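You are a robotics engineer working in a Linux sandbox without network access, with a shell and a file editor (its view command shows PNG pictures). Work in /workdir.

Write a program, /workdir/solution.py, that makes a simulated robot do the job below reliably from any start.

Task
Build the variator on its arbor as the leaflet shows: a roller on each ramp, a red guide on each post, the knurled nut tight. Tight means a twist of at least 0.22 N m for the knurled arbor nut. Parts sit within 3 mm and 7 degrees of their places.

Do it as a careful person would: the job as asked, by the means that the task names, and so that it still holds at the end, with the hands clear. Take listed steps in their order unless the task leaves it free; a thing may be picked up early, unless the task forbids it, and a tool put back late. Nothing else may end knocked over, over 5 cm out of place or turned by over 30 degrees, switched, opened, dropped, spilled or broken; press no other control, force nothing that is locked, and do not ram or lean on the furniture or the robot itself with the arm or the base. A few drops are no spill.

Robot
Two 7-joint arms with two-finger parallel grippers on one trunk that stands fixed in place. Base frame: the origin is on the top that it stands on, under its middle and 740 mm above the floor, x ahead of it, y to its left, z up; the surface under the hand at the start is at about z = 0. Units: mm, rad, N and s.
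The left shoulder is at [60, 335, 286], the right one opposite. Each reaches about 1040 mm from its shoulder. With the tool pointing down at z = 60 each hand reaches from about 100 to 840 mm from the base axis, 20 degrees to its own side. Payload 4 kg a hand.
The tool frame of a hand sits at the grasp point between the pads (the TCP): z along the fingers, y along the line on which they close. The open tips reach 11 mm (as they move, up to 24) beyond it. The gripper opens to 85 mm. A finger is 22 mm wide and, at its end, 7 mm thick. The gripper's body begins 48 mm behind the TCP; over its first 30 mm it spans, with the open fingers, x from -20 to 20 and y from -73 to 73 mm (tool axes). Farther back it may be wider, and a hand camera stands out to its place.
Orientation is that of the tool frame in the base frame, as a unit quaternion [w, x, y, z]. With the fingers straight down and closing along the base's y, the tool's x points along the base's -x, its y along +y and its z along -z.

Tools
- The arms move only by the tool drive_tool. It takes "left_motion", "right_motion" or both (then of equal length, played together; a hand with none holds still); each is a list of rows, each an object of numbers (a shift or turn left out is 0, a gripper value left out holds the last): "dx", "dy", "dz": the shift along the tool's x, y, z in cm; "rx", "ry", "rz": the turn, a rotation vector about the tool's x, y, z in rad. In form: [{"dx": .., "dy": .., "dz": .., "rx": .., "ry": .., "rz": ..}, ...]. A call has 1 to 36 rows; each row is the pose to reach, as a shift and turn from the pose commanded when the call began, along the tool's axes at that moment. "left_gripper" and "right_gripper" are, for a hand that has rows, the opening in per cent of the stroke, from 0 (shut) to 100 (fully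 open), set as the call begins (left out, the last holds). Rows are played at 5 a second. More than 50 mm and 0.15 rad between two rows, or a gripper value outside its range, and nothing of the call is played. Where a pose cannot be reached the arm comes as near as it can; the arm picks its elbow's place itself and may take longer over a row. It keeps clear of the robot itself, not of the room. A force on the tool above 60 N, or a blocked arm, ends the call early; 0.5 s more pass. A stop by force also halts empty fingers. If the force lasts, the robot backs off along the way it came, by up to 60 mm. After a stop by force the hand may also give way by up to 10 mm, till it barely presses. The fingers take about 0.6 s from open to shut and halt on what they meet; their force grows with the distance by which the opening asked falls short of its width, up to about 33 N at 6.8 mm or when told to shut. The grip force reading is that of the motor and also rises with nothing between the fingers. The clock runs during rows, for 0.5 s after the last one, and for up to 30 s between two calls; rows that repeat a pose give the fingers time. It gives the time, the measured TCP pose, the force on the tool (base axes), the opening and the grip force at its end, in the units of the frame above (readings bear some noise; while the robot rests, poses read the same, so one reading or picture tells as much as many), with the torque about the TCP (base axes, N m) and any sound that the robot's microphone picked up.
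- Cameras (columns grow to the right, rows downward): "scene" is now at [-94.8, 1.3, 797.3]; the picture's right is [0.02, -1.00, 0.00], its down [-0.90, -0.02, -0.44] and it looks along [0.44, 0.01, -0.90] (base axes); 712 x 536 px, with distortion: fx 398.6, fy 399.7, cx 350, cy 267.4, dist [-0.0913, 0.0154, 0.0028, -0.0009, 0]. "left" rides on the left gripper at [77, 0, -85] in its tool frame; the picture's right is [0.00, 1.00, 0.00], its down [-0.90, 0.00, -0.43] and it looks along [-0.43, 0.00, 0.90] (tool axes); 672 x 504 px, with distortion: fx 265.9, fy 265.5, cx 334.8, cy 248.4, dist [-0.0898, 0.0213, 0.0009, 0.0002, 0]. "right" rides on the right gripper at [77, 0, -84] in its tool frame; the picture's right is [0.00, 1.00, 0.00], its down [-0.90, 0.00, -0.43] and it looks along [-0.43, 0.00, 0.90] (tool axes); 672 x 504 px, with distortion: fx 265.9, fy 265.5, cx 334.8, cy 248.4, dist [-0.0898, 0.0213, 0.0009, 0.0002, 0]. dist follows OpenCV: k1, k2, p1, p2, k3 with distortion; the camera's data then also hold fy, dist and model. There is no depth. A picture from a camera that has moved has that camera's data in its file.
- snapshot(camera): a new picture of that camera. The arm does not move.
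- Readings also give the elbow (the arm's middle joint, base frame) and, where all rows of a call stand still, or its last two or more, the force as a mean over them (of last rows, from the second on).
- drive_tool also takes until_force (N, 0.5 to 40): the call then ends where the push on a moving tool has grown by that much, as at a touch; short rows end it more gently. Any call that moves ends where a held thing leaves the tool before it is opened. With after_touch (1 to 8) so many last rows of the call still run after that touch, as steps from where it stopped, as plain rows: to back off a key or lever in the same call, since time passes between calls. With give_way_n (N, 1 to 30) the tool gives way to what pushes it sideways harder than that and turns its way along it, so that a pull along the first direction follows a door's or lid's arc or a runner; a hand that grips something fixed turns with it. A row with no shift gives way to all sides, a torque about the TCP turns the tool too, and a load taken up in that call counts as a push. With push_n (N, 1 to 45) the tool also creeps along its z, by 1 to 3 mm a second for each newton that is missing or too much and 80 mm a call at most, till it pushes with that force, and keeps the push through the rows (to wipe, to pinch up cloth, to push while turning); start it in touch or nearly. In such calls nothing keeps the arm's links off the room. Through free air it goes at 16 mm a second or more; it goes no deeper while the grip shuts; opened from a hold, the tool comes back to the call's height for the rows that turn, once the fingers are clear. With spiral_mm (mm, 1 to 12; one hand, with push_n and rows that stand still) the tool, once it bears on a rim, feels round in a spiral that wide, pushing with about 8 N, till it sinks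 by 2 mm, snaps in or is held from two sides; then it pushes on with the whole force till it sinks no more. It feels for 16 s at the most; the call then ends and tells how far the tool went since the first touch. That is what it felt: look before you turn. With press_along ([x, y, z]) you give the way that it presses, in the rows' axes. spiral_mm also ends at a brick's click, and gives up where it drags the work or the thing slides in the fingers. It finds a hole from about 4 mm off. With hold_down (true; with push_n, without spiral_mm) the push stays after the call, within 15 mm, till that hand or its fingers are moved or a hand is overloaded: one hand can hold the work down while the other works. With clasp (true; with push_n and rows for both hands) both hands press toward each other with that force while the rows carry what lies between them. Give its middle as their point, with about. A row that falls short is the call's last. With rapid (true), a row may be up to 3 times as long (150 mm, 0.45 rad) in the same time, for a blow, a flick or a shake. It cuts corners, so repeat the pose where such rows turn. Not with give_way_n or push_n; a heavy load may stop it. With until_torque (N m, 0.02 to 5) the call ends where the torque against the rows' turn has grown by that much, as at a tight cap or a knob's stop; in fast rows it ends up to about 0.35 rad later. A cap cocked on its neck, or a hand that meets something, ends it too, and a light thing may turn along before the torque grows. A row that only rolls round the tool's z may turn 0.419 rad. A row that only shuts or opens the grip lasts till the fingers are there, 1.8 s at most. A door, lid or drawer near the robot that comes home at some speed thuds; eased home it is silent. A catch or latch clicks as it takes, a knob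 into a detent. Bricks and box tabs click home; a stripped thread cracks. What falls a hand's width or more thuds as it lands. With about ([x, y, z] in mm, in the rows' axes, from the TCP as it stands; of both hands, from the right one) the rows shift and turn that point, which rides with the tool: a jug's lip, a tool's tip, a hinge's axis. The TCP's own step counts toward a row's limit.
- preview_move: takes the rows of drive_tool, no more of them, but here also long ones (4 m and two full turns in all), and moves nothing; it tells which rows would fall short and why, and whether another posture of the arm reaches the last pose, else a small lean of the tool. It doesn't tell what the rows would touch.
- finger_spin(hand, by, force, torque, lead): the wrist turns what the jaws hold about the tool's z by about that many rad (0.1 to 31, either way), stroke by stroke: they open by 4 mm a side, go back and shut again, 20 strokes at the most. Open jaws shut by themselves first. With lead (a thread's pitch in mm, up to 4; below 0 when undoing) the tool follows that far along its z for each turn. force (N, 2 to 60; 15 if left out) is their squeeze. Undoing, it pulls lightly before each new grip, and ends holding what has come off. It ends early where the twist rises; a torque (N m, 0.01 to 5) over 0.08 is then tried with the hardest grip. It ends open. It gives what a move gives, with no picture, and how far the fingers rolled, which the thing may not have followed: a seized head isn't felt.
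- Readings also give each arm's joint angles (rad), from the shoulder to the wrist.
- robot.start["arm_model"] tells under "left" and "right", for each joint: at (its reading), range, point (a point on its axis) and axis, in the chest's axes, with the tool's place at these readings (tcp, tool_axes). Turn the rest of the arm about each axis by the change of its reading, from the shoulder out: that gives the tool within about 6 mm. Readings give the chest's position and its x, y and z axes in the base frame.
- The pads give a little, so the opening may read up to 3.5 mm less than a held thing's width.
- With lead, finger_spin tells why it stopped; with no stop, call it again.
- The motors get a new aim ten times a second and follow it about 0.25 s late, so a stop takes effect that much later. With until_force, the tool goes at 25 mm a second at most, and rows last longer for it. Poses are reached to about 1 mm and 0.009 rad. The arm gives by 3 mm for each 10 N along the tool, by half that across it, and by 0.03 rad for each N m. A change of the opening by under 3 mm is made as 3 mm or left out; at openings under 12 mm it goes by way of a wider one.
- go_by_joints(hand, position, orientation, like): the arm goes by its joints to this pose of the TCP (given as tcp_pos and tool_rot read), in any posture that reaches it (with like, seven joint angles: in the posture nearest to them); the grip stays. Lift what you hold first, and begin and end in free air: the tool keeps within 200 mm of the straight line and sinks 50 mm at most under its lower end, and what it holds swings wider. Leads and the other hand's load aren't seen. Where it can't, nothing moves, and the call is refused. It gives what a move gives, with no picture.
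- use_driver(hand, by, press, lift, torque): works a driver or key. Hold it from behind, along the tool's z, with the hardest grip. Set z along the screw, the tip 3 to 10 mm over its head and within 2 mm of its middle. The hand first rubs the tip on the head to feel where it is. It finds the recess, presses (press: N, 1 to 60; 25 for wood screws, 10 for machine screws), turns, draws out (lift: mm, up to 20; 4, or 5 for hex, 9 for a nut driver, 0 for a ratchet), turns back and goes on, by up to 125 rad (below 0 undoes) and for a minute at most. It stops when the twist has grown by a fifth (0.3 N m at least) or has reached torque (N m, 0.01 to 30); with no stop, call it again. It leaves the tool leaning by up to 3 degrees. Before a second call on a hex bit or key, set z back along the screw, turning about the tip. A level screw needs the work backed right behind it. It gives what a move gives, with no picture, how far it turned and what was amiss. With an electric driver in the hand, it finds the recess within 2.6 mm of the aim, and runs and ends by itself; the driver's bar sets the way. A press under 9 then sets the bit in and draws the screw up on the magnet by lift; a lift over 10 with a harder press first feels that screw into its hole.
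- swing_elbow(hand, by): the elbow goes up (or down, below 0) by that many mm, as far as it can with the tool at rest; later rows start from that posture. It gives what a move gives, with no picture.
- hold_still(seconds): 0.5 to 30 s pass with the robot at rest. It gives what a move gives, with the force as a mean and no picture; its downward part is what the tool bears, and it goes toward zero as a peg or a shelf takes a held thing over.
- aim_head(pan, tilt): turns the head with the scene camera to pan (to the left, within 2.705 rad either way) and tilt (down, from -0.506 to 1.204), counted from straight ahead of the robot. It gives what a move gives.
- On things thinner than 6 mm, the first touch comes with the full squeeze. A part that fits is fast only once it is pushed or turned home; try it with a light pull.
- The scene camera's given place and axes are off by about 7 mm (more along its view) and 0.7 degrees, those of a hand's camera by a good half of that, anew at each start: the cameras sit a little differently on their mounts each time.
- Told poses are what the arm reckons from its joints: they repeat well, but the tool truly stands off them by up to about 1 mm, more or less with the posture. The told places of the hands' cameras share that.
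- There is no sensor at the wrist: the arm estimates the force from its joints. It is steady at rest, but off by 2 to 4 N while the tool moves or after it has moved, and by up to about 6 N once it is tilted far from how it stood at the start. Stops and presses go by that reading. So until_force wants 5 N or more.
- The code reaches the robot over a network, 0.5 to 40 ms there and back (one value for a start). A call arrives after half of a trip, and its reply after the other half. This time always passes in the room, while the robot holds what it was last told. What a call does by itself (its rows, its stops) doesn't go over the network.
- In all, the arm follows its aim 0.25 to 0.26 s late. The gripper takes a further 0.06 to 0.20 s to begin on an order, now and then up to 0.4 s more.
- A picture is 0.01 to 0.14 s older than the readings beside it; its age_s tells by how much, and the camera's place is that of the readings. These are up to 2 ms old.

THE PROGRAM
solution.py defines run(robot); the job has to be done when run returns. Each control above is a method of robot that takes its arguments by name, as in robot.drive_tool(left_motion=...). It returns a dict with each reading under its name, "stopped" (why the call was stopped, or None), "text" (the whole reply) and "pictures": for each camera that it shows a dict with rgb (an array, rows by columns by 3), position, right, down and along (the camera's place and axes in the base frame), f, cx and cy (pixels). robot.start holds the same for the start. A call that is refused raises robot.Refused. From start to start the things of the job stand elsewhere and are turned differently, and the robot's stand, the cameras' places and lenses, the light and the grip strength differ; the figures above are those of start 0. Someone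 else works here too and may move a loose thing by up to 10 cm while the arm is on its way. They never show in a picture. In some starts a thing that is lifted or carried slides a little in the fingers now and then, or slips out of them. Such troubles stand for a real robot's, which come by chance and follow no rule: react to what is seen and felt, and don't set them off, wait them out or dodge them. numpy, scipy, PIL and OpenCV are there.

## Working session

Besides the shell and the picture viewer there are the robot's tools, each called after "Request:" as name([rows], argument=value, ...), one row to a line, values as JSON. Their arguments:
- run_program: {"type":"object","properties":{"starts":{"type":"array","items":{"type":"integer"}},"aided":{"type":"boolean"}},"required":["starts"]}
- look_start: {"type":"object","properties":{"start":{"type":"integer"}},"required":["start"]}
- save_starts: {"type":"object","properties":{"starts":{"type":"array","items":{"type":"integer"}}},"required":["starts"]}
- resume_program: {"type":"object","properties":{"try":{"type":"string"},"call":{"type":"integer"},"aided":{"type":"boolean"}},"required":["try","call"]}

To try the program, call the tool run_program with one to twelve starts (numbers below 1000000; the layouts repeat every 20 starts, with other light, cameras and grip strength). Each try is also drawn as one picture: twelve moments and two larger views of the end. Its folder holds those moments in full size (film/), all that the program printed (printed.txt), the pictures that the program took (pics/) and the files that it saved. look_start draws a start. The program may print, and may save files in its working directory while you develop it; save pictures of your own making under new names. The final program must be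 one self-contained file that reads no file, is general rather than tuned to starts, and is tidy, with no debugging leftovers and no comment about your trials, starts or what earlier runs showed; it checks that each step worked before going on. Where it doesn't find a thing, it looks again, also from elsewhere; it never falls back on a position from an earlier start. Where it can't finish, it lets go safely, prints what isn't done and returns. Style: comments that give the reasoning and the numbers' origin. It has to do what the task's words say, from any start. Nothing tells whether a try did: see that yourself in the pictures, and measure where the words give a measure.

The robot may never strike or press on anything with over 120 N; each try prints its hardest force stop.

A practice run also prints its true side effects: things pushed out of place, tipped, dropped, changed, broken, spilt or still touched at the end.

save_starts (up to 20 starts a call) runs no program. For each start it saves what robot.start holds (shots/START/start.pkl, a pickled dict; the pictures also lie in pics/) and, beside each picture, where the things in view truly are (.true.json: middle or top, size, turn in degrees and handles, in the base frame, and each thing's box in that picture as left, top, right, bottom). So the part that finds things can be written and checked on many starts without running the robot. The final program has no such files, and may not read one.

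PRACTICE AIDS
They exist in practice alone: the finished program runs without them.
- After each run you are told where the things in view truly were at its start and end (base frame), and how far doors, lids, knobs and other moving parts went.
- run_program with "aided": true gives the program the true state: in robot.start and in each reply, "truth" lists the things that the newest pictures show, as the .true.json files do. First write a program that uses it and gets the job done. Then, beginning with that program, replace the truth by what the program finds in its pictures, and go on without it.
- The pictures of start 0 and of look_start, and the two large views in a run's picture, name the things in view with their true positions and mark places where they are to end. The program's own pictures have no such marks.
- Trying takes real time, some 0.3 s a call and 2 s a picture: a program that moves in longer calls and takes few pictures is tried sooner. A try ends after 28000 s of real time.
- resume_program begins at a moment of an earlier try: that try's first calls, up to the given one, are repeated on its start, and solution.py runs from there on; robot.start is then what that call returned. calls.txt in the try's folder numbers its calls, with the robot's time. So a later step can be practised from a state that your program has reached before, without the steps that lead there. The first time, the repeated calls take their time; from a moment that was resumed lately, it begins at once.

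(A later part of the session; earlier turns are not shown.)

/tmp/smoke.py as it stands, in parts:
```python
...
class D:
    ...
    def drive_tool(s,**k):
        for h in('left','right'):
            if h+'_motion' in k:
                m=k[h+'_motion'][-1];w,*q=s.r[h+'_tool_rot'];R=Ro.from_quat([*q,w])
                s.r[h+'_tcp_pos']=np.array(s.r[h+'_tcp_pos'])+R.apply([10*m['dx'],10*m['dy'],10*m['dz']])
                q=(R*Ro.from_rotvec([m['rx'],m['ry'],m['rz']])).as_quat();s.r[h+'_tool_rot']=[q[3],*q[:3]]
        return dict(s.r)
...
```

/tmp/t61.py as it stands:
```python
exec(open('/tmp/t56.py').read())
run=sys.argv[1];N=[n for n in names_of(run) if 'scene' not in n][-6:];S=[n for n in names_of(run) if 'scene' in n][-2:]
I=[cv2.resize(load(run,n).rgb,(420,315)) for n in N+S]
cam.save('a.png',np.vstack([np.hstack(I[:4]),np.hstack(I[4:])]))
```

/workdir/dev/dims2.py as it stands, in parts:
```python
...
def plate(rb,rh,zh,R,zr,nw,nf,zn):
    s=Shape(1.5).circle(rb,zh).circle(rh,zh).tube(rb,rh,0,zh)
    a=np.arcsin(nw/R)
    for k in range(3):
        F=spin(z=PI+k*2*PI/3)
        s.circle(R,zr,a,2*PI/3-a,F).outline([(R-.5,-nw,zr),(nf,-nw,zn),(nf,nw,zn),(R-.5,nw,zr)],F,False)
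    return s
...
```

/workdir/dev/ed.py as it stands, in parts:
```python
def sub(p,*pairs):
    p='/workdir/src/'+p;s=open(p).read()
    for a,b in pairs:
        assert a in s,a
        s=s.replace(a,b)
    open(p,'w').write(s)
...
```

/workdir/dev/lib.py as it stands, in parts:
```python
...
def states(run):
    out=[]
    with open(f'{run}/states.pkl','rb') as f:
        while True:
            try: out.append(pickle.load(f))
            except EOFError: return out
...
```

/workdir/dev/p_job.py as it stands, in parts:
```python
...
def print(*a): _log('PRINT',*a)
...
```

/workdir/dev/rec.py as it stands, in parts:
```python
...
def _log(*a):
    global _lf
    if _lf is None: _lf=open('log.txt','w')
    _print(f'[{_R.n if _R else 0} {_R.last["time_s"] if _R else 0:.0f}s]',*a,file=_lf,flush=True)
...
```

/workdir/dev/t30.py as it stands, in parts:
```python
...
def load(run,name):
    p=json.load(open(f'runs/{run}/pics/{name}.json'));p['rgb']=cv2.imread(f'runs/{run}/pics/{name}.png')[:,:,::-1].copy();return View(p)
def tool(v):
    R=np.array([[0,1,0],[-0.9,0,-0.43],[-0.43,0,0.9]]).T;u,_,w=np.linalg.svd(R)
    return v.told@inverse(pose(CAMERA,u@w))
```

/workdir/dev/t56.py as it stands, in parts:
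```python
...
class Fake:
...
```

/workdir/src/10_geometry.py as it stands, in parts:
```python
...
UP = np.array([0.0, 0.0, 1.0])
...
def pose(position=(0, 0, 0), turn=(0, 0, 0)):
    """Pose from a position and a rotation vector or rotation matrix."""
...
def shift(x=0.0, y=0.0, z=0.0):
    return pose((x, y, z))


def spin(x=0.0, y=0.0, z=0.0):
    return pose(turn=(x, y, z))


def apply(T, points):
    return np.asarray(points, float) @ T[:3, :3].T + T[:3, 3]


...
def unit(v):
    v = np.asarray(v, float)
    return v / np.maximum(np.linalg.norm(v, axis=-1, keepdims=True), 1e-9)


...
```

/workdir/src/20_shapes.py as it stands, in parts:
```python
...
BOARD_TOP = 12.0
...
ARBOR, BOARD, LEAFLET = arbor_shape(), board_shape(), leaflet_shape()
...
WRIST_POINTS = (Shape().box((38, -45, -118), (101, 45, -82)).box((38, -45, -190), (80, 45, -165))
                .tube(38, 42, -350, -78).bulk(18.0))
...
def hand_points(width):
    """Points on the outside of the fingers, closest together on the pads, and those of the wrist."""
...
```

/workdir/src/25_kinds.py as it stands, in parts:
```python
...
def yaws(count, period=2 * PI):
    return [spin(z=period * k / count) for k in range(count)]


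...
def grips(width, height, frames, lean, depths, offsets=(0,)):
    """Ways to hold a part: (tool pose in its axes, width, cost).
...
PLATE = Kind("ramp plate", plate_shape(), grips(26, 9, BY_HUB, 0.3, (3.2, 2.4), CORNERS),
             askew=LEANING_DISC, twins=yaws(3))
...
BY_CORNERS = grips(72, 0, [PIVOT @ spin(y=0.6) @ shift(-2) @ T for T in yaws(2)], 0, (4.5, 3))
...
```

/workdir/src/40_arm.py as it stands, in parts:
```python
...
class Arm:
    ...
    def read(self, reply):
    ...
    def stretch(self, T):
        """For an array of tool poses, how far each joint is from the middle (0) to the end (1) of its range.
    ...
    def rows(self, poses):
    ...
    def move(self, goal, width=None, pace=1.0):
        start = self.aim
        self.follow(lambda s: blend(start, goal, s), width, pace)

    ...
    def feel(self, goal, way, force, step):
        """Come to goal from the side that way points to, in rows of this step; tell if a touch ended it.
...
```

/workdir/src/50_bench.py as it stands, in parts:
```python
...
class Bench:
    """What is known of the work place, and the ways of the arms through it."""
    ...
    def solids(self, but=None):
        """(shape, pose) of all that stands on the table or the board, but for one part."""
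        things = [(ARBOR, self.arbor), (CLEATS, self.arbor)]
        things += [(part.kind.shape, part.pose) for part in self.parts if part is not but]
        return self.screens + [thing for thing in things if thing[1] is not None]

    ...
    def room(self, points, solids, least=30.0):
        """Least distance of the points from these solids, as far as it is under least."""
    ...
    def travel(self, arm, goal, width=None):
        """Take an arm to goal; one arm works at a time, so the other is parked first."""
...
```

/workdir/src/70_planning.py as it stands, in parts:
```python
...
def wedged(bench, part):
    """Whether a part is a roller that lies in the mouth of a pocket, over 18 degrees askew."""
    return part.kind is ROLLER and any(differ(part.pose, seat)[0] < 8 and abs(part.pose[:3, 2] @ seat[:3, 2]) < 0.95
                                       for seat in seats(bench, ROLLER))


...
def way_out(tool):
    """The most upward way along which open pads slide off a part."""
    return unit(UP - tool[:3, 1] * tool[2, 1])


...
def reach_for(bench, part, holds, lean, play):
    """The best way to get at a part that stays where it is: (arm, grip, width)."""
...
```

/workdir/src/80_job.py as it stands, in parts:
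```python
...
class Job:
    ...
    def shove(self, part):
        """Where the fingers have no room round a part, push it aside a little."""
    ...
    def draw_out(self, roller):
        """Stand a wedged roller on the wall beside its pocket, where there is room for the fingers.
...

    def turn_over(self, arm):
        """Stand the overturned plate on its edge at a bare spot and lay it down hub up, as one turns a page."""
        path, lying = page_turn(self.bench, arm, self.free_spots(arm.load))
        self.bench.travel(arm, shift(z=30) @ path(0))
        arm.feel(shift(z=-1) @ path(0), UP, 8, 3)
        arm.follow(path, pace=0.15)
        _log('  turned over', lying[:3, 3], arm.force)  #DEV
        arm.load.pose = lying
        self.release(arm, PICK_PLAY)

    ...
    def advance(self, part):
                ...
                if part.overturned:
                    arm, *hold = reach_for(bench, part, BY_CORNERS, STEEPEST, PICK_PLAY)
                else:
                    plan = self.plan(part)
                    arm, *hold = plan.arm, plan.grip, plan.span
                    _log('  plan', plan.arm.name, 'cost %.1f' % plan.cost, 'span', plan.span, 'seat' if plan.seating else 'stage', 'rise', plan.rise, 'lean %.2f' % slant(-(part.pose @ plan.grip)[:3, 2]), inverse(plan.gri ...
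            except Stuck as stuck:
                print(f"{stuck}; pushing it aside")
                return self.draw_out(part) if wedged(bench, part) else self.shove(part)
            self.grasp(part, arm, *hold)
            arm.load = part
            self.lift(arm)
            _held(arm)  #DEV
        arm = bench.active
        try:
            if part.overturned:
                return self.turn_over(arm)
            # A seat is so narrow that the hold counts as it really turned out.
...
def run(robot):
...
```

View /workdir/pics/a.png

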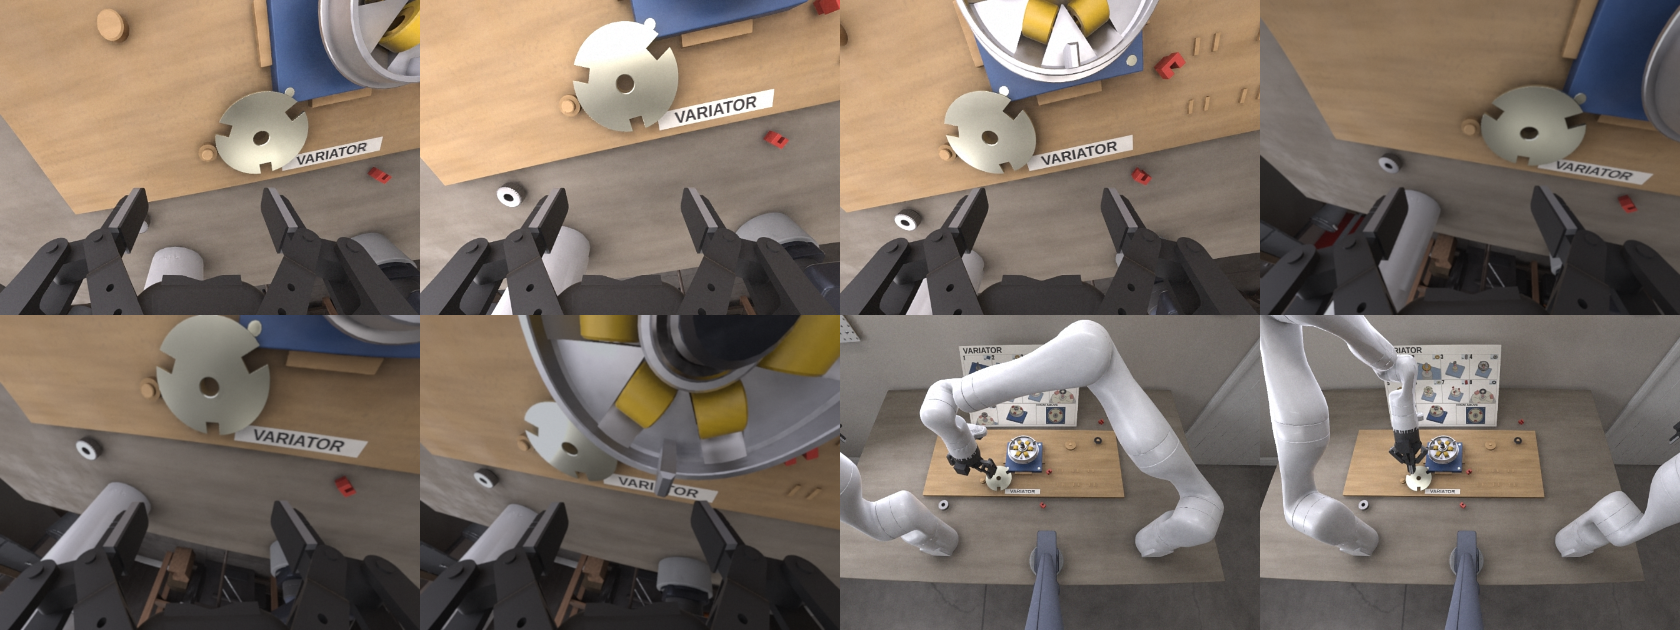

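```bash
cd /workdir; cat src/50_bench.py
```

```text
# ---------------------------------------------------------------- the bench

class Part:
    def __init__(self, kind):
        self.kind = kind
        self.pose = None        # where it was last seen or put
        self.fitted = False     # seen in its seat
        self.tight = False      # the nut only: its twist has been felt
        self.overturned = False     # the plate only: its pose is then that of its disc, as if the hub were up
        self.staged = 0         # times that it was set down to be gripped anew
        self.shoved = []        # the ways it was pushed for want of room


class Bench:
    """What is known of the work place, and the ways of the arms through it."""

    def __init__(self, robot):
        self.arms = [Arm(robot, name) for name in ("left", "right")]
        self.active = None      # the arm that is not parked
        self.parts = [Part(kind) for kind in ORDER for _ in range(kind.count)]
        # The robot's trunk and the arms' feet.
        self.body = [(Shape().tube(0, 55, 0, 800), np.eye(4))]
        self.body += [(Shape().tube(0, 48, 0, 340), pose([*arm.shoulder[:2], 0])) for arm in self.arms]
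        self.arbor = self.board = self.leaflet = None
        self.snags = []         # tool poses at which a grip failed, as on a peg or chock, which are not modelled

    def of(self, kind):
        return [part for part in self.parts if part.kind is kind]

    @property
    def floors(self):
        return [(TABLE, np.eye(4))] + [(BOARD, self.board), (BASE, self.arbor)] * (self.board is not None)

    @property
    def screens(self):
        """The tall things that no part can lie on."""
        if self.leaflet is None:
            return self.body
        return self.body + [(LEAFLET, self.leaflet), (WALL, pose(self.leaflet[:3, 3], self.board[:3, :3]))]

    def solids(self, but=None):
        """(shape, pose) of all that stands on the table or the board, but for one part."""
        things = [(ARBOR, self.arbor), (CLEATS, self.arbor)]
        things += [(part.kind.shape, part.pose) for part in self.parts if part is not but]
        return self.screens + [thing for thing in things if thing[1] is not None]

    def floor(self, points):
        """Height of what a part would lie on there: table, board, arbor base, pulley or plate."""
        heights = np.zeros(points.shape[:-1])
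        for (low, high, _), T in ((BOARD.boxes[0], self.board), (BASE.boxes[0], self.arbor)):
            p = apply(inverse(T), points)[..., :2]
            heights[((p > low[:2]) & (p < high[:2])).all(-1)] = high[2]
        for part, top in zip(self.of(PULLEY) + self.of(PLATE), (11.3, 3.5)):
            if part.fitted:
                heights[np.linalg.norm(points[..., :2] - part.pose[:2, 3], axis=-1) < 48] = part.pose[2, 3] + top
        return heights

    def room(self, points, solids, least=30.0):
        """Least distance of the points from these solids, as far as it is under least."""
        for shape, T in solids:
            own = apply(inverse(T), points)
            low, high = shape.bounds
            near = own[((own > low - least) & (own < high + least)).all(1)]
            if len(near):
                least = min(least, shape.gap(near).min())
        return least

    def freedom(self, arm, T, width):
        """Room round the hand at a pose, and round what it holds."""
        points = hand_points(int(round(width)))
        if arm.load:
            points = np.vstack([points, apply(inverse(arm.grip), arm.load.kind.cloud)])
        return self.room(apply(T, points), self.floors + self.solids(arm.load))

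    def passable(self, arm, poses, width):
        """Whether the hand keeps clear all along a close row of poses.

        The arm lags and cuts corners, so it keeps 18 mm off things. Near the ends it has to do with less."""
        ends = np.maximum([self.freedom(arm, T, width) for T in poses[[0, -1]]], 1)
        ways = np.linalg.norm(poses[:, None, :3, 3] - poses[[0, -1], :3, 3], axis=2)
        needs = np.minimum((0.8 * ends + 0.15 * ways).min(1), 18)
        tested, room = poses[0], ends[0]
        for T, need in zip(poses, needs):
            # The next test is due once the hand's corners, some 120 mm out, have used up half of their room.
            if np.dot(differ(tested, T), (1, 120)) > room / 2:
                tested, room = T, self.freedom(arm, T, width)
                if room < need:
                    return False
        return True

    def arches(self, arm, a, b, width):
        """The arches from one posture to another that are in reach and clear, the lowest first."""
        # An arm that stands beyond a limit may go on from there, and a wound wrist may unwind.
        limits = np.maximum(arm.stretch(arm.unpolar(a)[None]), 1) + 0.05
        limits[3] += abs(a[5]) > 2.4
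        # An arch may also draw the wrist toward 450 mm from the foot, away from the leaflet and the trunk.
        for rise, draw in sorted(grid([0, 25, 60, 110, 170], [0, 0.5, 1]), key=lambda arch: arch @ (1, 45)):
            def path(s):
                values = a + (b - a) * s * s * (3 - 2 * s)
                values[1:3] += np.sin(PI * s) * np.array([draw * (450 - values[1]), rise])
                return arm.unpolar(values)
            poses = np.array([path(s) for s in np.linspace(0, 1, 101)])
            if (arm.stretch(poses) < limits).all() and self.passable(arm, poses, width):
                yield path, poses

    def route(self, arm, end, width):
        """The lowest arch from the arm's posture to another that the robot allows, or None."""
        arches = self.arches(arm, arm.posture, end, width)
        return next((path for path, poses in arches if arm.allowed(poses[5::5])), None)

    def travel(self, arm, goal, width=None):
        """Take an arm to goal; one arm works at a time, so the other is parked first."""
        if self.active not in (None, arm):
            self.park(self.active)
        self.active, end, widest = arm, arm.polar(goal), max(arm.width, width or 0)
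        path = self.route(arm, end, widest)
        # Where no single arch does it, the way is split at an easy posture high above the bench.
        for distance, share in product((420, 340) * (path is None), (0.5, 0, 1)):
            bearing, *_, roll = arm.posture + share * (end - arm.posture)
            between = np.array([bearing, distance, 200, 0, 0, roll])
            first = any(self.arches(arm, between, end, widest)) and self.route(arm, between, widest)
            if first:
                arm.follow(first)
                path = self.route(arm, end, widest)
                break
        if path is None:
            arm.barred.append(goal)
            raise Miss(f"no clear way for the {arm.name} arm")
        arm.follow(path, width)

    def park(self, arm):
        """Out to its own side, where it is clear of the work and out of the pictures."""
        self.travel(arm, arm.facing(arm.shoulder + (170, arm.side * 250, 0)))
        self.active = None
        if arm.flipped:
            arm.unflip()

    def reluctance(self, arm, part):
        """The cost of sending an arm to a part: changing arms takes time, and it may have been barred there."""
        return 0.6 * (arm is not self.active) + 2 * sum(apart(T, part.pose) < 70 for T in arm.barred)


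# ---------------------------------------------------------------- the arbor and the cameras

def blobs(mask, least=4):
    """Middles of a mask's patches in pixels, the largest first."""
    _, _, stats, middles = cv2.connectedComponentsWithStats(mask.astype(np.uint8))
    return [middles[k] for k in np.argsort(-stats[:, 4]) if k and stats[k, 4] >= least]


def find_arbor(view):
    """The arbor's pose in a picture from the head, or None. Its base is the one large blue thing."""
    best, found = 0.4, None
    for pixel in blobs(view.colour("blue") > 0.5, 300)[:8]:
        x, y, _ = view.onto(pixel, 28)
        poses = [pose((x, y, 0), (0, 0, yaw)) for yaw in steps(0.7, 0.05)]
        T = search(ARBOR, poses, grid(steps(24, 2), steps(24, 2), [0]), [view], 1.0)[0][1]
        T = fit(ARBOR, T, [view], (5, 5, 0, 0, 0, 0.05))
        score = match(ARBOR, T, [view])
        if score > best:
            best, found = score, T
    return found


def find_outline(shape, view, frame, places, slack):
    """A large flat thing's pose in a picture from the head, near one of the (x, y, yaw) places in a frame."""
    poses = [frame @ pose((x, y, 0), (0, 0, yaw)) for x, y, yaw in places]
    found = search(shape, poses, grid(steps(10, 3.3), steps(20, 4), [0]), [view], 1.5)[:8]
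    found = [fit(shape, T, [view], slack, 4, axes=frame[:3, :3]) for _, T in found]
    return inverse(frame) @ max(found, key=lambda T: match(shape, T, [view]))


def find_leaflet(view, board):
    """The leaflet's pose in the board's axes. It stands somewhere behind the board."""
    places = grid(np.arange(120, 260, 20), steps(200, 40), steps(0.2, 0.04))
    return find_outline(LEAFLET, view, board, places, (10, 10, 1, 0.005, 0.01, 0.03))


def find_board(view, board):
    """How the board has been shifted and turned, in its own axes, since the head's camera showed it so."""
    places = grid(steps(120, 20), steps(120, 40), steps(0.2, 0.04))
    change = find_outline(BOARD, view, board, places, (5, 5, 0, 0, 0, 0.02))
    return shift(*change[:2, 3]) @ spin(z=heading(change[:3, 0]))


# Roll, lean and the arbor's place in tool axes for the views that measure a hand camera's mount.
# Rolls show its place across the tool, leans its place along it, and offsets how it is turned.
MOUNT_VIEWS = [(0.0, (0, 0), (45, 0, 150)), (0.0, (0, 0), (40, 95, 125)), (0.0, (0, 0), (40, -95, 125)),
               (0.9, (0.3, 0), (55, 0, 125)), (1.9, (0, 0), (25, 30, 135)), (0.4, (0, 0.35), (60, -30, 125)),
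               (-0.9, (-0.3, 0), (55, 0, 125)), (-1.9, (0, 0), (25, -30, 135))]


def adjust(views, guesses, fix, arbor):
    """The camera's mount and the arbor's pose that agree best with all views. Corrects the views."""
    sights = []
    for view, seen in zip(views, guesses):
        for pixels in (6, 2):
            seen = fit(ARBOR, seen, [view], (10, 10, 10, 0.03, 0.03, 0.03), pixels)
        rows, _, weights = edge_equations(ARBOR, seen, view, 1.5)
        # A view errs by its edges (a pixel each) and by the arm's own pose (0.3 mm, 2 mrad).
        doubt = np.linalg.inv(rows.T * weights @ rows + 1e-3 * np.eye(6))
        doubt += np.diag(np.repeat([0.3, 0.002], 3) ** 2)
        sights.append((view, seen, np.linalg.cholesky(np.linalg.inv(doubt)).T))

    def poses(p):
        return pose(p[:3], p[3:6]), pose((*p[6:8], 0), (0, 0, p[8]))

    def misfit(p):
        fix, arbor = poses(p)
        errors = [p[:6] / (4, 4, 6, 0.01, 0.01, 0.01)]
        for view, seen, weight in sights:
            due = view.pose @ inverse(view.told @ fix) @ arbor
            errors.append(weight @ np.r_[due[:3, 3] - seen[:3, 3], rotvec(due @ inverse(seen))])
        return np.concatenate(errors)

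    start = np.r_[fix[:3, 3], rotvec(fix), arbor[:2, 3], heading(arbor[:3, 0])]
    fix, arbor = poses(least_squares(misfit, start, x_scale="jac", loss="huber", f_scale=2.0).x)
    for view in views:
        view.pose = view.told @ fix
    return fix, arbor


def calibrate(bench, arm):
    """Measure a hand camera's mount and the arbor's pose together.

    The told mount is off by about 5 mm, and the guides have half a millimetre of play."""
    views, arbor = [], bench.arbor
    for roll, lean, place in MOUNT_VIEWS:
        try:
            bench.travel(arm, arm.facing(apply(arbor, (0, 0, 28)), roll, lean) @ shift(*np.negative(place)), 85)
        except Miss:
            continue
        view = arm.look()
        near = steps(15 if views else 39, 1.5)
        score, seen = search(ARBOR, [arbor @ spin(z=yaw) for yaw in steps(0.04, 0.02)],
                             grid(near, near, [0]), [view], 1.5)[0]
        if score > 0.12:
            arm.fix, arbor = adjust(views + [view], [arbor] * len(views) + [seen], arm.fix, arbor)
            views.append(view)
    views = [view for view in views if match(ARBOR, arbor, [view]) > 0.35]
    if len(views) < 4:
        raise Miss(f"the {arm.name} camera did not see the arbor well enough")
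    arm.fix, bench.arbor = adjust(views, [arbor] * len(views), arm.fix, arbor)
```

```bash
cd /workdir; cat dev/p_job.py | head -60; cat /tmp/t30.py; cat dev/lib.py | head -40
```

```text
_run=run; _RESUME=None
def print(*a): _log('PRINT',*a)
def _near(kind,T):
    L=_R.truth.get('all') or []
    key={'roller':'weight'}.get(kind.name,kind.name.split()[-1]); c=apply(T,kind.middle)
    L=[x for x in L if key==x['name'].split()[-1]]
    if not L: return None,c
    return min(L,key=lambda x:np.linalg.norm(c-x['centre'])),c
def _truth(kind,T,axes=np.eye(3)):
    x,c=_near(kind,T)
    return f"true-est {(np.array(x['centre'])-c)@axes} tilt {x['tilt']} yaw {x['yaw']}" if x else ''
def _held(arm):
    T=arm.tcp@inverse(arm.grip);t=_truth(arm.load.kind,T,arm.tcp[:3,:3])
    if t: _log('     held',t,'est tilt %.0f'%np.degrees(slant(T[:3,2])))
def _found(part):
    _log('FOUND',part.kind.name,part.pose[:3,3],'tilt %.0f yaw %.1f'%(np.degrees(slant(part.pose[:3,2])),np.degrees(heading(part.pose[:3,0]))),'m %.2f'%getattr(part,'match',0),_truth(part.kind,part.pose))
def _checkpoint(job):
    b=job.bench
    st=dict(n=_R.n,arbor=b.arbor,board=b.board,leaflet=b.leaflet,fix=[a.fix for a in b.arms],active=b.active and b.active.name,
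            parts=[(p.pose,p.fitted,p.staged) for p in b.parts],spots=job.spots,ruler=job.ruler,start={k:_R.start[k] for k in('arm_model','chest position')})
    with open('states.pkl','ab') as f: _pk.dump(st,f)
    _log('CHECKPOINT',sum(p.fitted for p in b.parts),'missing',[p.kind.name for p in b.parts if p.pose is None],'cpu %.0f'%_tm.process_time())
def _restore(job):
    if not _RESUME: return False
    st,b=_RESUME,job.bench
    b.arbor,b.board,b.leaflet,job.spots=st['arbor'],st['board'],st['leaflet'],st['spots']
    job.ruler=st.get('ruler')
    for a,f in zip(b.arms,st['fix']):
        a.fix=f
        if a.name==st['active']: b.active=a
    for p,(T,f,n) in zip(b.parts,st['parts']): p.pose,p.fitted,p.staged=T,f,n
    return True
def run(robot):
    global _R
    if _RESUME: robot.start={**_RESUME['start'],**robot.hold_still(seconds=0.5)}
    robot=_R=_Rec(robot); t=_tm.time()
    try: _run(robot)
    except Exception:
        _log(_tb.format_exc()); _print(_tb.format_exc()[-200:])
    _print('calls',_R.n,'real %.0f s cpu %.0f s'%(_tm.time()-t,_tm.process_time()))
def _after(job): pass
def _stop(job): return False
_gb=Job.get_bearings
Job.get_bearings=lambda self: _restore(self) or _gb(self)
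exec(open('/workdir/dev/lib.py').read())
def load(run,name):
    p=json.load(open(f'runs/{run}/pics/{name}.json'));p['rgb']=cv2.imread(f'runs/{run}/pics/{name}.png')[:,:,::-1].copy();return View(p)
def tool(v):
    R=np.array([[0,1,0],[-0.9,0,-0.43],[-0.43,0,0.9]]).T;u,_,w=np.linalg.svd(R)
    return v.told@inverse(pose(CAMERA,u@w))
import sys,glob,pickle,json; sys.path.insert(0,'/workdir/dev')
import cam
exec(compile(''.join(open(f).read() for f in sorted(glob.glob('/workdir/src/*.py'))),'src','exec'))
_log=lambda *a:print(*a)
np.set_printoptions(precision=2,suppress=True,linewidth=200)
def records(run):
    out=[]
    with open(f'{run}/rec.pkl','rb') as f:
        while True:
            try: out.append(pickle.load(f))
            except EOFError: return out
def unpack(p): return {**p,'rgb':cv2.imdecode(p['rgb'],cv2.IMREAD_COLOR)}
def asdict(v): return dict(position=v.eye,right=v.pose[:3,0],down=v.pose[:3,1],along=v.pose[:3,2],f=v.focal[0],fy=v.focal[1],cx=v.middle[0],cy=v.middle[1],dist=v.lens,rgb=v.rgb)
def overlay(things,v,c,half,n=360,others=()):
    q=cam.aim(asdict(v),c,half,n);im=q['rgb']
    for shape,T in things:
        pts=visible_edges(shape,T,v,others)[0]
        if len(pts):
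            for u in cam.proj(q,pts): cv2.circle(im,tuple(int(round(a*16)) for a in u),12,(0,255,0),-1,cv2.LINE_AA,4)
    return im
def full(things,v):
    im=v.rgb.copy()
    for shape,T in things:
        for u in visible_edges(shape,T,v)[1]: im[int(round(u[1])),int(round(u[0]))]=(0,255,0)
    return im
def truth0(s): return json.load(open(f'/workdir/shots/{s%20}/pics/000_scene.true.json'))['things']
class End(BaseException): pass
class Replay:
    class Refused(Exception): pass
    def __init__(s,run,stop=None):
        s.R=records(run); s.n=0; s.stop=stop; s.start=s._get(0)
    def _get(s,i):
        r=dict(s.R[i][2])
        if r.get('pictures'): r['pictures']={c:unpack(p) for c,p in r['pictures'].items()}
        return r
    def __getattr__(s,name):
        def call(**kw):
            if name=='preview_move' and (s.n+1>=len(s.R) or s.R[s.n+1][0]!=name): return {}
            s.n+=1
            while s.n<len(s.R) and s.R[s.n][0]=='preview_move' and name!='preview_move': s.n+=1
```

```bash
cd /workdir; cat > /tmp/t70.py <<'E'
exec(open('/tmp/t56.py').read())
def state(run,i=-1):
    S=[]
    with open(f'runs/{run}/states.pkl','rb') as f:
        while True:
            try: S.append(pickle.load(f))
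            except EOFError: break
    st=S[i];b=Bench(Fake(int(run.split('start')[1])%20))
    b.arbor,b.board,b.leaflet=st['arbor'],st['board'],st['leaflet']
    for p,(T,f,n) in zip(b.parts,st['parts']): p.pose,p.fitted,p.staged=T,f,n
    return b,st
E
cat > /tmp/t71.py <<'E'
exec(open('/tmp/t70.py').read())
b,st=state('055_start210');print(st['n'])
p=b.parts[9];p.overturned=True
# the edge toward the base is high
ax=unit(np.cross([1,-0.6,0],UP))
p.pose=pose((275.1,167.6,22.5),pose(turn=ax*0.16)[:3,:3]@spin(z=np.radians(-116.2))[:3,:3])
print(p.pose)
others=b.solids(p)
for tw in PLATE.twins:
  for grip,w,c in BY_CORNERS:
    T=p.pose@tw;tool=T@grip
    shut=apply(tool,hand_points(w));opened=apply(tool,hand_points(w+7))
    swept=np.vstack([opened+r*way_out(tool) for r in(0,8,22)])
    print(tool[:3,3],tool[:3,2],'x',tool[:3,0],'strain',[a.stretch(tool[None]).max().round(2) for a in b.arms],'floor %.1f others %.1f wrist %.1f swept %.1f self %.1f'%(b.room(shut,b.floors,9),b.room(shut,others,9),b.room(apply(tool,WRIST_POINTS),others,20),b.room(swept,others,6),b.room(swept,[(PLATE.shape,T)],3)))
E
python /tmp/t71.py
```

```text
256
[[ -0.44   0.89  -0.14 275.1 ]
 [ -0.9   -0.43   0.08 167.6 ]
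 [  0.01   0.16   0.99  22.5 ]
 [  0.     0.     0.     1.  ]]
[258.68 138.87  35.46] [ 0.36  0.44 -0.82] x [-0.29 -0.79 -0.55] strain [np.float64(0.81), np.float64(1.33)] floor -2.9 others -0.0 wrist 20.0 swept -1.0 self 3.0
[258.14 138.22  36.7 ] [ 0.36  0.44 -0.82] x [-0.29 -0.79 -0.55] strain [np.float64(0.81), np.float64(1.33)] floor -1.7 others -0.3 wrist 20.0 swept -0.0 self 3.0
[258.68 138.87  35.46] [ 0.36  0.44 -0.82] x [0.29 0.79 0.55] strain [np.float64(1.26), np.float64(1.33)] floor -2.9 others -0.0 wrist 20.0 swept -1.0 self 3.0
[258.14 138.22  36.7 ] [ 0.36  0.44 -0.82] x [0.29 0.79 0.55] strain [np.float64(1.26), np.float64(1.33)] floor -1.7 others -0.3 wrist 20.0 swept -0.0 self 3.0
[306.19 171.02  39.37] [-0.45 -0.11 -0.89] x [ 0.89  0.01 -0.45] strain [np.float64(0.37), np.float64(0.73)] floor -5.1 others -3.9 wrist 13.1 swept -2.6 self 3.0
[306.86 171.18  40.7 ] [-0.45 -0.11 -0.89] x [ 0.89  0.01 -0.45] strain [np.float64(0.37), np.float64(0.74)] floor -3.8 others -2.6 wrist 13.8 swept -3.5 self 3.0
[306.19 171.02  39.37] [-0.45 -0.11 -0.89] x [-0.89 -0.01  0.45] strain [np.float64(1.25), np.float64(0.95)] floor -5.1 others -3.9 wrist 20.0 swept -2.6 self 3.0
[306.86 171.18  40.7 ] [-0.45 -0.11 -0.89] x [-0.89 -0.01  0.45] strain [np.float64(1.25), np.float64(0.95)] floor -3.8 others -2.6 wrist 20.0 swept -3.5 self 3.0
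[255.23 196.03  30.24] [ 0.42 -0.53 -0.73] x [-0.37  0.63 -0.68] strain [np.float64(1.79), np.float64(0.92)] floor -4.2 others -19.9 wrist -19.9 swept -21.4 self 3.0
[254.6  196.83  31.34] [ 0.42 -0.53 -0.73] x [-0.37  0.63 -0.68] strain [np.float64(1.8), np.float64(0.92)] floor -3.1 others -19.8 wrist -19.8 swept -21.3 self 3.0
[255.23 196.03  30.24] [ 0.42 -0.53 -0.73] x [ 0.37 -0.63  0.68] strain [np.float64(1.79), np.float64(1.04)] floor -4.2 others -18.5 wrist -18.5 swept -20.0 self 3.0
[254.6  196.83  31.34] [ 0.42 -0.53 -0.73] x [ 0.37 -0.63  0.68] strain [np.float64(1.8), np.float64(1.04)] floor -3.1 others -18.7 wrist -18.7 swept -20.2 self 3.0
```

```bash
cd /workdir; python - <<'E'
exec(open('dev/ed.py').read())
sub('80_job.py',
('''    def turn_over(self, arm):
''','''    def drag(self, plate):
        """Draw the overturned plate toward more room. Under a light press, the pads hold better than its hub does."""
        bench, middle = self.bench, plate.pose[None, :3, 3]
        others = bench.solids(plate) + [(BOARD, bench.board)] * bool(middle[0, 2] < BOARD_TOP + 5)
        way = max((T[:3, 0] for T in yaws(16)), key=lambda way: bench.room(middle + 33 * way, others, 150)
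                  - sum(10 * (way @ tried > 0.8) for tried in plate.shoved))
        arm, grip, _ = reach_for(bench, plate, grips(0, 13, yaws(8), 0, (0,)), 0.8, 0)
        plate.shoved.append(way)
        bench.travel(arm, plate.pose @ grip @ shift(z=-15), 0)
        arm.feel(plate.pose @ grip @ shift(z=13), plate.pose[:3, 2], 6, 2)
        arm.read(self.robot.drive_tool(**arm.rows([pose(3 * k * way) @ arm.aim for k in range(1, 12)]), push_n=7))
        _log('  drag', way, arm.tcp[:3, 3], arm.force)  #DEV
        plate.pose = pose(25 * way) @ plate.pose
        arm.move(shift(z=35) @ arm.aim, pace=0.2)

    def turn_over(self, arm):
'''),
('''                return self.draw_out(part) if wedged(bench, part) else self.shove(part)
''','''                return (self.drag if part.overturned else self.draw_out if wedged(bench, part) else self.shove)(part)
'''))
E
TAIL=p_redrop python resume.py 055_start210 9 "st=S[-1]"; sed -n '836,842p' runs/055_start210/calls.txt;  sed -n '580,586p' runs/055_start210/calls.txt; cat src/60_finding.py | sed -n 150,392p
```

```text
2388 lines
checkpoint at call 256
836 1173.1 s preview_move
837 1176.0 s drive_tool
838 1176.9 s drive_tool
839 1178.0 s drive_tool
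840 1178.9 s drive_tool
841 1179.0 s snapshot
842 1179.4 s preview_move
580 679.3 s drive_tool
581 680.7 s drive_tool
582 681.8 s drive_tool
583 682.7 s drive_tool
584 683.7 s hold_still
585 683.7 s snapshot
586 684.1 s preview_move
            moved = T @ inverse(part.pose)
            for other in stacked:
                if other.kind in carried:
                    other.pose = moved @ other.pose


class Survey:
    """Views from above, laid together as maps of the bench: of clutter, of red and of yellow."""

    CELL = 3.0

    def __init__(self, bench, views):
        self.bench, self.views = bench, views
        self.screens = bench.screens + [(part.kind.shape, part.pose) for part in bench.parts if part.fitted]
        xs, ys = np.arange(0, 800, self.CELL), steps(720, self.CELL)
        self.ground = grid(xs, ys, [0]).reshape(len(xs), len(ys), 3)
        self.ground[..., 2] = bench.floor(self.ground)
        points = self.ground + 10 * UP                  # about the height of a small part's middle
        self.maps = {name: np.zeros(points.shape[:2]) for name in (None, "red", "yellow")}
        weights, self.cover = np.full(points.shape[:2], 1e-3), np.zeros(points.shape[:2])
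        for view in views:
            pixels, distance = view.project(points), np.linalg.norm(points - view.eye, axis=2)
            seen = view.within(pixels) & (distance < 620)
            seen[seen] = view.sees(points[seen], self.screens)
            seen = cv2.erode(seen.astype(np.uint8), np.ones((3, 3)))
            # Near views count most: they are sharper and look down more steeply.
            weight = seen * (300 / distance) ** 4
            weights += weight
            self.cover += seen
            for name, total in self.maps.items():
                total += weight * sample(view.colour(name) if name else view.clutter(), pixels)
        for total in self.maps.values():
            total /= weights

    def likely_spots(self, part, spacing):
        """Where the maps hint at this part, apart from the known ones; the likeliest first."""
        kind = part.kind
        level = cv2.GaussianBlur(self.maps[kind.colour], (0, 0), 0.45 * kind.radius / self.CELL)
        # Peaks count most, but their flanks too: beside the label or the arbor a part makes no peak of its own.
        merit = level * (1 + 2 * (level == maximum_filter(level, 5)))
        merit *= (level > (0.15 if kind.count > 1 else 0.07)) & (self.cover >= 2)

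        def rule_out(point, radius):
            merit[np.linalg.norm(self.ground[..., :2] - point[:2], axis=2) < radius] = 0

        for other in self.bench.parts:
            if other is not part and other.pose is not None and (not other.fitted or other.kind is kind):
                rule_out(other.pose[:3, 3], other.kind.radius)
        while merit.any():
            spot = self.ground[np.unravel_index(merit.argmax(), merit.shape)].copy()
            rule_out(spot, spacing)
            yield spot

    def sightings(self, part):
        """Where the views may show this part: (match, pose), best first."""
        kind, bench, found = part.kind, self.bench, []
        wanted = sum(other is part or other.pose is None for other in bench.of(kind))
        reach = 9 if kind.colour else max(18, 0.6 * kind.radius)
        for tried, spot in enumerate(self.likely_spots(part, 1.2 * reach)):
            # The search ends early once enough plain matches have stood up to some rivals.
            plain = sum(score > 1.3 * SEEN for score, _ in found) >= wanted
            if tried >= (50 if not plain else 3 if kind.radius > 30 else 10):
                break
            around = spot + grid(steps(12, 12), steps(12, 12), [12])
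            views = [view for view in self.views if view.sees(around, self.screens).mean() > 0.7]
            views = sorted(views, key=lambda view: np.linalg.norm(view.eye - spot))[:4]
            if len(views) >= 2:
                # At the board's edge it may lie on the table or the board; on that, also on a peg.
                spot[2] = 10 if spot[2] < 20 else spot[2] + 5
                poses = [kind.lying(turn, spot) for turn in kind.turns(kind.round and not kind.colour)]
                score, T = identify(bench, part, poses, views, reach, 11)
                if score > 0.6 * SEEN:
                    # Neighbouring spots may lead to the same thing; its best match counts.
                    rivals = [result for result in found if apart(T, result[1]) < 8]
                    found = [result for result in found if apart(T, result[1]) >= 8]
                    found.append(max(rivals + [(score, T)], key=lambda result: result[0]))
        return sorted(found, key=lambda result: -result[0])

    @cached_property
    def bare_spots(self):
        """Level places on the table or the board where nothing was seen, at least 55 mm apart."""
        size = np.ones((23, 23))                        # 69 mm: a small part and the fingers round it
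        x, y, height = self.ground.transpose(2, 0, 1)
        bare = (cv2.dilate(height, size) == cv2.erode(height, size)) & (height < 20) & (self.cover >= 2)
        # Well inside the table's edges, also if someone should shift the part from there.
        bare &= (x > 100) & (x < self.bench.leaflet[0, 3]) & (np.abs(y) < 520)
        clutter = np.where(bare, cv2.dilate(self.maps[None], size), 1)[::3, ::3].ravel()
        chosen = []
        for spot in self.ground[::3, ::3].reshape(-1, 3)[np.argsort(clutter)[:(clutter < 0.16).sum()]]:
            if not chosen or np.linalg.norm(chosen - spot, axis=1).min() > 55:
                chosen.append(spot)
        return chosen


# The views from above: bearing from an arm's foot (toward its own side), distance, and lean of the tool.
# The camera looks back toward the robot; leaning makes it look straight down, and so farther out.
SURVEY_ROUNDS = [[(-1.2, 300, 0), (-0.72, 430, 0), (-0.35, 300, 0), (0.05, 430, 0), (0.55, 320, 0)],
                 [(-1.3, 390, 0), (-0.95, 500, -0.3), (-0.55, 350, 0), (-0.25, 470, -0.4), (0.15, 320, 0),
                  (0.35, 480, -0.4), (1.0, 380, 0)]]


class Finder:
    """Looks for parts: first where they are thought to be, then round there, then everywhere."""

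    def __init__(self, bench):
        self.bench = bench
        self.survey = None
        self.rounds = 0

    def overview(self, arm):
        views = []
        for bearing, distance, lean in SURVEY_ROUNDS[self.rounds % 2]:
            point = apply(pose(arm.shoulder * (1, 1, 0), (0, 0, arm.side * bearing)), (distance, 0, 220))
            try:
                self.bench.travel(arm, arm.facing(point, lean=(0, lean)), 85)
            except Miss:
                continue
            views.append(arm.look())
        return views

    def take_stock(self, views):
        """Find all loose parts anew. The plainest kinds go first, and so rule out their places.

        From afar the small steel parts can pass for each other, so of those the best match takes a place."""
        self.survey, self.rounds = Survey(self.bench, views), self.rounds + 1
        loose = [part for part in self.bench.parts if not part.fitted]
        for part in loose:
            part.pose = None
        for kinds in ([PULLEY], [PLATE], [GUIDE], [SPACER], [ROLLER], [WASHER, NUT, BOSS]):
            missing, taken = {kind: [part for part in loose if part.kind is kind] for kind in kinds}, []
            found = [(*sighting, kind) for kind, parts in missing.items() if parts
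                     for sighting in self.survey.sightings(parts[0])]
            for score, T, kind in sorted(found, key=lambda sighting: -sighting[0]):
                least = SEEN * (0.6 if kind is GUIDE else 1)        # nothing else is so red, so a poor match will do
                if missing[kind] and score > least and all(apart(T, other) > kind.radius for other in taken):
                    missing[kind].pop().pose = T
                    taken.append(T)

    def close_ups(self, point, part, scale=1.0):
        """Three views of a point from different sides, by whichever arm gets there best."""
        bench, options = self.bench, []
        around, solids = point + grid(*[steps(8, 8)] * 2, [4]), bench.solids(part)
        for arm, roll, lean, far in product(bench.arms, steps(2.1, 0.7), ((0, 0), (0, 0.35), (0, 0.7), (0, -0.3)),
                                            (65, 95, 130)):
            T = arm.facing(point, roll, lean)
            poses = np.array([T @ shift(-x, -y * scale, -far * scale) for x, y in ((25, 55), (75, 0), (25, -55))])
            cost = (arm.strain(poses).max() + (arm is not bench.active) + far / 40 + 1.5 * abs(lean[1])
                    + 0.15 * abs(roll - arm.posture[5]) + min(arm.strain(T[None])[0], 1.5))
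            if cost < np.inf:
                options.append((cost, arm, poses))
        rated = []
        for cost, arm, poses in sorted(options, key=lambda option: option[0]):
            if len(rated) < 12 and all(bench.freedom(arm, T, 85) > 14 for T in poses):
                hidden = np.mean([np.any([shape.hides(apply(inverse(S), around), apply(inverse(S) @ T, CAMERA), -1)
                                          for shape, S in solids], axis=0) for T in poses])
                rated.append((cost + 4 * hidden, arm, poses))
        for _, arm, poses in sorted(rated, key=lambda option: option[0])[:4]:
            views = []
            try:
                for T in sorted((poses, poses[::-1]), key=lambda order: apart(order[0], arm.aim))[0]:
                    bench.travel(arm, T, 85)
                    views.append(arm.look())
                return views
            except Miss:
                continue
        raise Miss(f"no view of the {part.kind.name}")

    def recheck(self, views):
        """Rollers and guides lie loose in their seats; one that the views miss there has to be looked for."""
        bench = self.bench
        for part in bench.of(GUIDE if bench.of(PLATE)[0].fitted else ROLLER):
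            shape, others = part.kind.shape, bench.solids(part)
            if part.fitted and in_plain_view(shape, part.pose, views, others):
                T = fit(shape, part.pose, views, (0.7, 0.7, 0.7, 0.02, 0.02, 0.02), 3, others)
                _log('     re %.2f' % match(part.kind.shape, T, views, others), (T - part.pose)[:3, 3])  #DEV
                part.fitted = match(shape, T, views, others) > SEEN

    def confirm(self, part, *guesses):
        """Look closely for a part near some poses; note where it is, and tell whether it was there."""
        bench, kind = self.bench, part.kind
        views = self.close_ups(np.mean([apply(T, kind.middle) for T in guesses], axis=0), part)
        at_arbor = apart(guesses[0], bench.arbor) < 60
        if at_arbor:
            # Half a millimetre of error between steep views makes two in height, so each is set true to the arbor.
            for view in views:
                view.pose = inverse(seen_beside(bench, ARBOR, bench.arbor, view)) @ view.pose
            track_stack(bench, views, part if part.pose is guesses[0] else None)
        best = SEEN * (1.6 if kind.plain else 1), None
        for thorough, T in product((False, True), guesses):
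            poses = [T] + [pose(apply(T, kind.middle)) @ turn @ pose(-kind.middle) for turn in kind.turns(thorough)]
            found = identify(bench, part, poses, views, 14 if thorough else 6, 8 if thorough else 4)
            best = max(best, found, key=lambda result: result[0])
            # A fair match that is much as expected needs no search through all turns.
            if best[0] > 1.6 * SEEN and differ(nearest_twin(kind, best[1], T), best[1])[1] < 0.2:
                break
        part.pose = best[1]
        part.match = best[0]  #DEV
        part.overturned = kind is PLATE and part.pose is not None and hub_is_down(part.pose, views)
        if at_arbor and part.pose is not None:
            self.recheck(views)
        return part.pose is not None

    def confirm_any(self, part, sightings):
        """Look closely at one sighting after another. A false one may lie where no camera gets to."""
        for _, T in sightings:
            with suppress(Miss):
                if self.confirm(part, T):
                    return True
        return False

    def on_shaft(self, part):
        """A ring that falls over the arbor may slide down to its seat, or hang on the way."""
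        kind = part.kind
        if kind not in STACK:
            return False
        seat, foot = STACK[kind], kind.cloud[:, 2].min()
        heights = np.arange(seat, max(SHOULDER - foot, seat + 8) + 8, 15)
        return self.confirm(part, *(self.bench.arbor @ shift(z=height) for height in heights))

    def by_stack(self, part):
        """The pulley and the plate are so wide that they may also lie across the stack or lean on it."""
        if part.kind not in (PULLEY, PLATE):
            return False
        views = self.close_ups(apply(self.bench.arbor, (0, 0, 60)), part, 2.2)
        return self.confirm_any(part, propped(self.bench, part, views)[:2])

    def locate(self, part):
        """Make sure of a part's pose, wherever it has got to."""
        last = part.pose
        if last is not None:
            at_arbor = apart(last, self.bench.arbor) < 70
            if self.confirm(part, last) or (at_arbor and self.on_shaft(part)):
                return
            print(f"The {part.kind.name} is not where it was; looking round there.")
            nearby = Survey(self.bench, self.close_ups(last[:3, 3], part, 2.2))
            if self.confirm_any(part, nearby.sightings(part)[:2]) or (at_arbor and self.by_stack(part)):
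                return
        print(f"Looking for the {part.kind.name} all over the bench.")
        arms = sorted(self.bench.arms, key=lambda arm: arm is not self.bench.active)
        self.take_stock([view for arm in arms for view in self.overview(arm)])
        part.pose = None
        if not (self.confirm_any(part, self.survey.sightings(part)[:4]) or self.on_shaft(part) or self.by_stack(part)):
            raise Miss(f"the {part.kind.name} was not found")
```

Request:
resume_program(try="055_start210", call=840, aided=true)

```text
start 210: the program ran to its end; ended at 1630 s after 239 calls; force stops 0; side effects: none; picture: runs/056_start210/film.png
truly, at the start (base frame, mm): brass spacer middle [265.0, 230.0, 23.0], turned -90.0 degrees; drive boss middle [214.0, 210.0, 29.0], turned 36.0 degrees; variator pulley middle [395.0, 280.0, 33.0], turned -90.0 degrees; roller weight middle [255.0, -40.0, 21.0], turned -90.0 degrees; roller weight middle [255.0, -95.0, 21.0], turned -90.0 degrees; roller weight middle [255.0, -150.0, 21.0], turned -90.0 degrees; roller weight middle [310.0, -40.0, 21.0], turned -90.0 degrees; roller weight middle [310.0, -95.0, 21.0], turned -90.0 degrees; roller weight middle [310.0, -150.0, 21.0], turned -90.0 degrees; ramp plate middle [415.0, -80.0, 26.0], turned -90.0 degrees; slide guide middle [181.0, 14.0, 9.0], turned -38.0 degrees; slide guide middle [299.0, 0.0, 21.0], turned -143.0 degrees; slide guide middle [537.0, -217.0, 6.0], turned 31.0 degrees; arbor washer middle [435.0, -185.0, 22.0], turned -90.0 degrees; knurled arbor nut middle [179.0, 351.0, 8.0], turned 13.0 degrees; variator leaflet middle [609.0, 95.0, 133.0], turned -90.0 degrees
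truly, at the end (base frame, mm): drive boss middle [363.0, 84.0, 74.0], turned -1.0 degrees; variator pulley middle [363.0, 84.0, 78.0], turned -94.0 degrees; roller weight middle [365.0, 109.0, 77.0], turned -94.0 degrees; roller weight middle [342.0, 97.0, 77.0], turned 147.0 degrees; roller weight middle [383.0, 70.0, 77.0], turned -34.0 degrees; roller weight middle [385.0, 95.0, 77.0], turned -154.0 degrees; roller weight middle [340.0, 73.0, 77.0], turned -156.0 degrees; roller weight middle [361.0, 59.0, 77.0], turned -93.0 degrees; ramp plate middle [252.0, 149.0, 18.0], turned 98.0 degrees; slide guide middle [181.0, 14.0, 9.0], turned -38.0 degrees; slide guide middle [301.0, -6.0, 21.0], turned -143.0 degrees; slide guide middle [537.0, -217.0, 6.0], turned 31.0 degrees; arbor washer middle [436.0, -192.0, 22.0], turned -90.0 degrees; knurled arbor nut middle [179.0, 351.0, 8.0], turned 13.0 degrees; variator parts board middle [353.0, 84.0, 13.0], turned -90.0 degrees; variator arbor middle [362.0, 84.0, 63.0], turned -90.0 degrees
ion.py", line 2380, in _advance
    if _n[0]>7 or _tm.process_time()>1300: raise SystemError('given up')
                                           ^^^^^^^^^^^^^^^^^^^^^^^^^^^^^
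SystemError: given up

calls 238 real 905 s cpu 298 s
```

```bash
cd /workdir; grep -v "turn \|pulley \[" runs/056_start210/log.txt | cut -c1-200 | head -44; python /tmp/t61.py 056_start210
```

```text
[19 1200s] PRINT The ramp plate is not where it was; looking round there.
[46 1296s]   hub -0.00 hole 0.86
[46 1296s] FOUND ramp plate [280.55 167.26  22.82] tilt 10 yaw -115.9 m 0.63 true-est [ 1.23  0.04 -8.61] tilt 170 yaw 94.0
[46 1296s] PRINT no way was found to get at the ramp plate; pushing it aside
[51 1310s]   drag [-0.71  0.71  0.  ] [256.3 192.7  42.7] [ 3.2 -4.1  7. ]
[62 1320s] PRINT The ramp plate is not where it was; looking round there.
[80 1355s]   hub 0.03 hole 0.85
[80 1355s] FOUND ramp plate [280.94 167.23  22.69] tilt 10 yaw 5.3 m 0.63 true-est [ 0.84  0.1  -8.47] tilt 170 yaw 95.0
[80 1355s] PRINT no way was found to get at the ramp plate; pushing it aside
[85 1368s]   drag [-1.  0.  0.] [245.  169.9  42.3] [ 3.9 -1.2  5.5]
[96 1378s] PRINT The ramp plate is not where it was; looking round there.
[114 1413s]   hub -0.00 hole 0.86
[114 1413s] FOUND ramp plate [280.72 167.24  22.92] tilt 10 yaw 5.9 m 0.64 true-est [ 1.08  0.08 -8.7 ] tilt 170 yaw 95.0
[114 1413s] PRINT no way was found to get at the ramp plate; pushing it aside
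[119 1427s]   drag [0. 1. 0.] [278.9 201.7  42.3] [ 1.7 -3.4  5. ]
[131 1438s] PRINT The ramp plate is not where it was; looking round there.
[149 1472s]   hub 0.00 hole 0.87
[149 1472s] FOUND ramp plate [280.8  167.56  22.95] tilt 10 yaw 6.0 m 0.64 true-est [ 1.   -0.23 -8.74] tilt 170 yaw 95.0
[149 1472s] PRINT no way was found to get at the ramp plate; pushing it aside
[154 1485s]   drag [-0.71  0.71  0.  ] [256.3 192.1  43.2] [ 2.8 -3.2  5.8]
[165 1495s] PRINT The ramp plate is not where it was; looking round there.
[183 1530s]   hub -0.02 hole 0.86
[183 1530s] FOUND ramp plate [280.98 167.59  22.86] tilt 10 yaw 6.4 m 0.64 true-est [ 0.83 -0.24 -8.64] tilt 170 yaw 96.0
[183 1530s] PRINT no way was found to get at the ramp plate; pushing it aside
[188 1544s]   drag [-1.  0.  0.] [246.1 170.5  42.9] [ 2.5 -1.3  4.6]
[199 1554s] PRINT The ramp plate is not where it was; looking round there.
[217 1596s]   hub 0.02 hole 0.86
[217 1596s] FOUND ramp plate [280.3  167.42  22.78] tilt 10 yaw 6.6 m 0.63 true-est [ 0.48 -0.08 -8.57] tilt 170 yaw 96.0
[217 1596s] PRINT no way was found to get at the ramp plate; pushing it aside
[222 1609s]   drag [-0.71 -0.71  0.  ] [256.4 148.8  49.2] [3.9 1.6 6.8]
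[233 1619s]   hub 0.10 hole 0.82
[233 1619s] FOUND ramp plate [259.99 146.58  22.37] tilt 7 yaw 6.8 m 0.62 true-est [ 0.74  0.3  -8.2 ] tilt 173 yaw 97.0
[233 1619s] PRINT no way was found to get at the ramp plate; pushing it aside
[236 1626s]    stop: drive_tool stopped in row 14 (right hand): the force on the tool changed by as much as was asked; the commanded pose now lies on the row's line, as far along as the tool g
[237 1629s]   drag [-1.  0.  0.] [226.1 148.4  46.4] [ 5.7 -0.9  6.3]
[238 1630s] Traceback (most recent call last):
  File "solution.py", line 2350, in run
    try: _run(robot)
         ~~~~^^^^^^^
  File "solution.py", line 2274, in run
    job.build()
    ~~~~~~~~~^^
  File "solution.py", line 2386, in _build
                              ~~~~~~~~~~~~~^^^^^^
```

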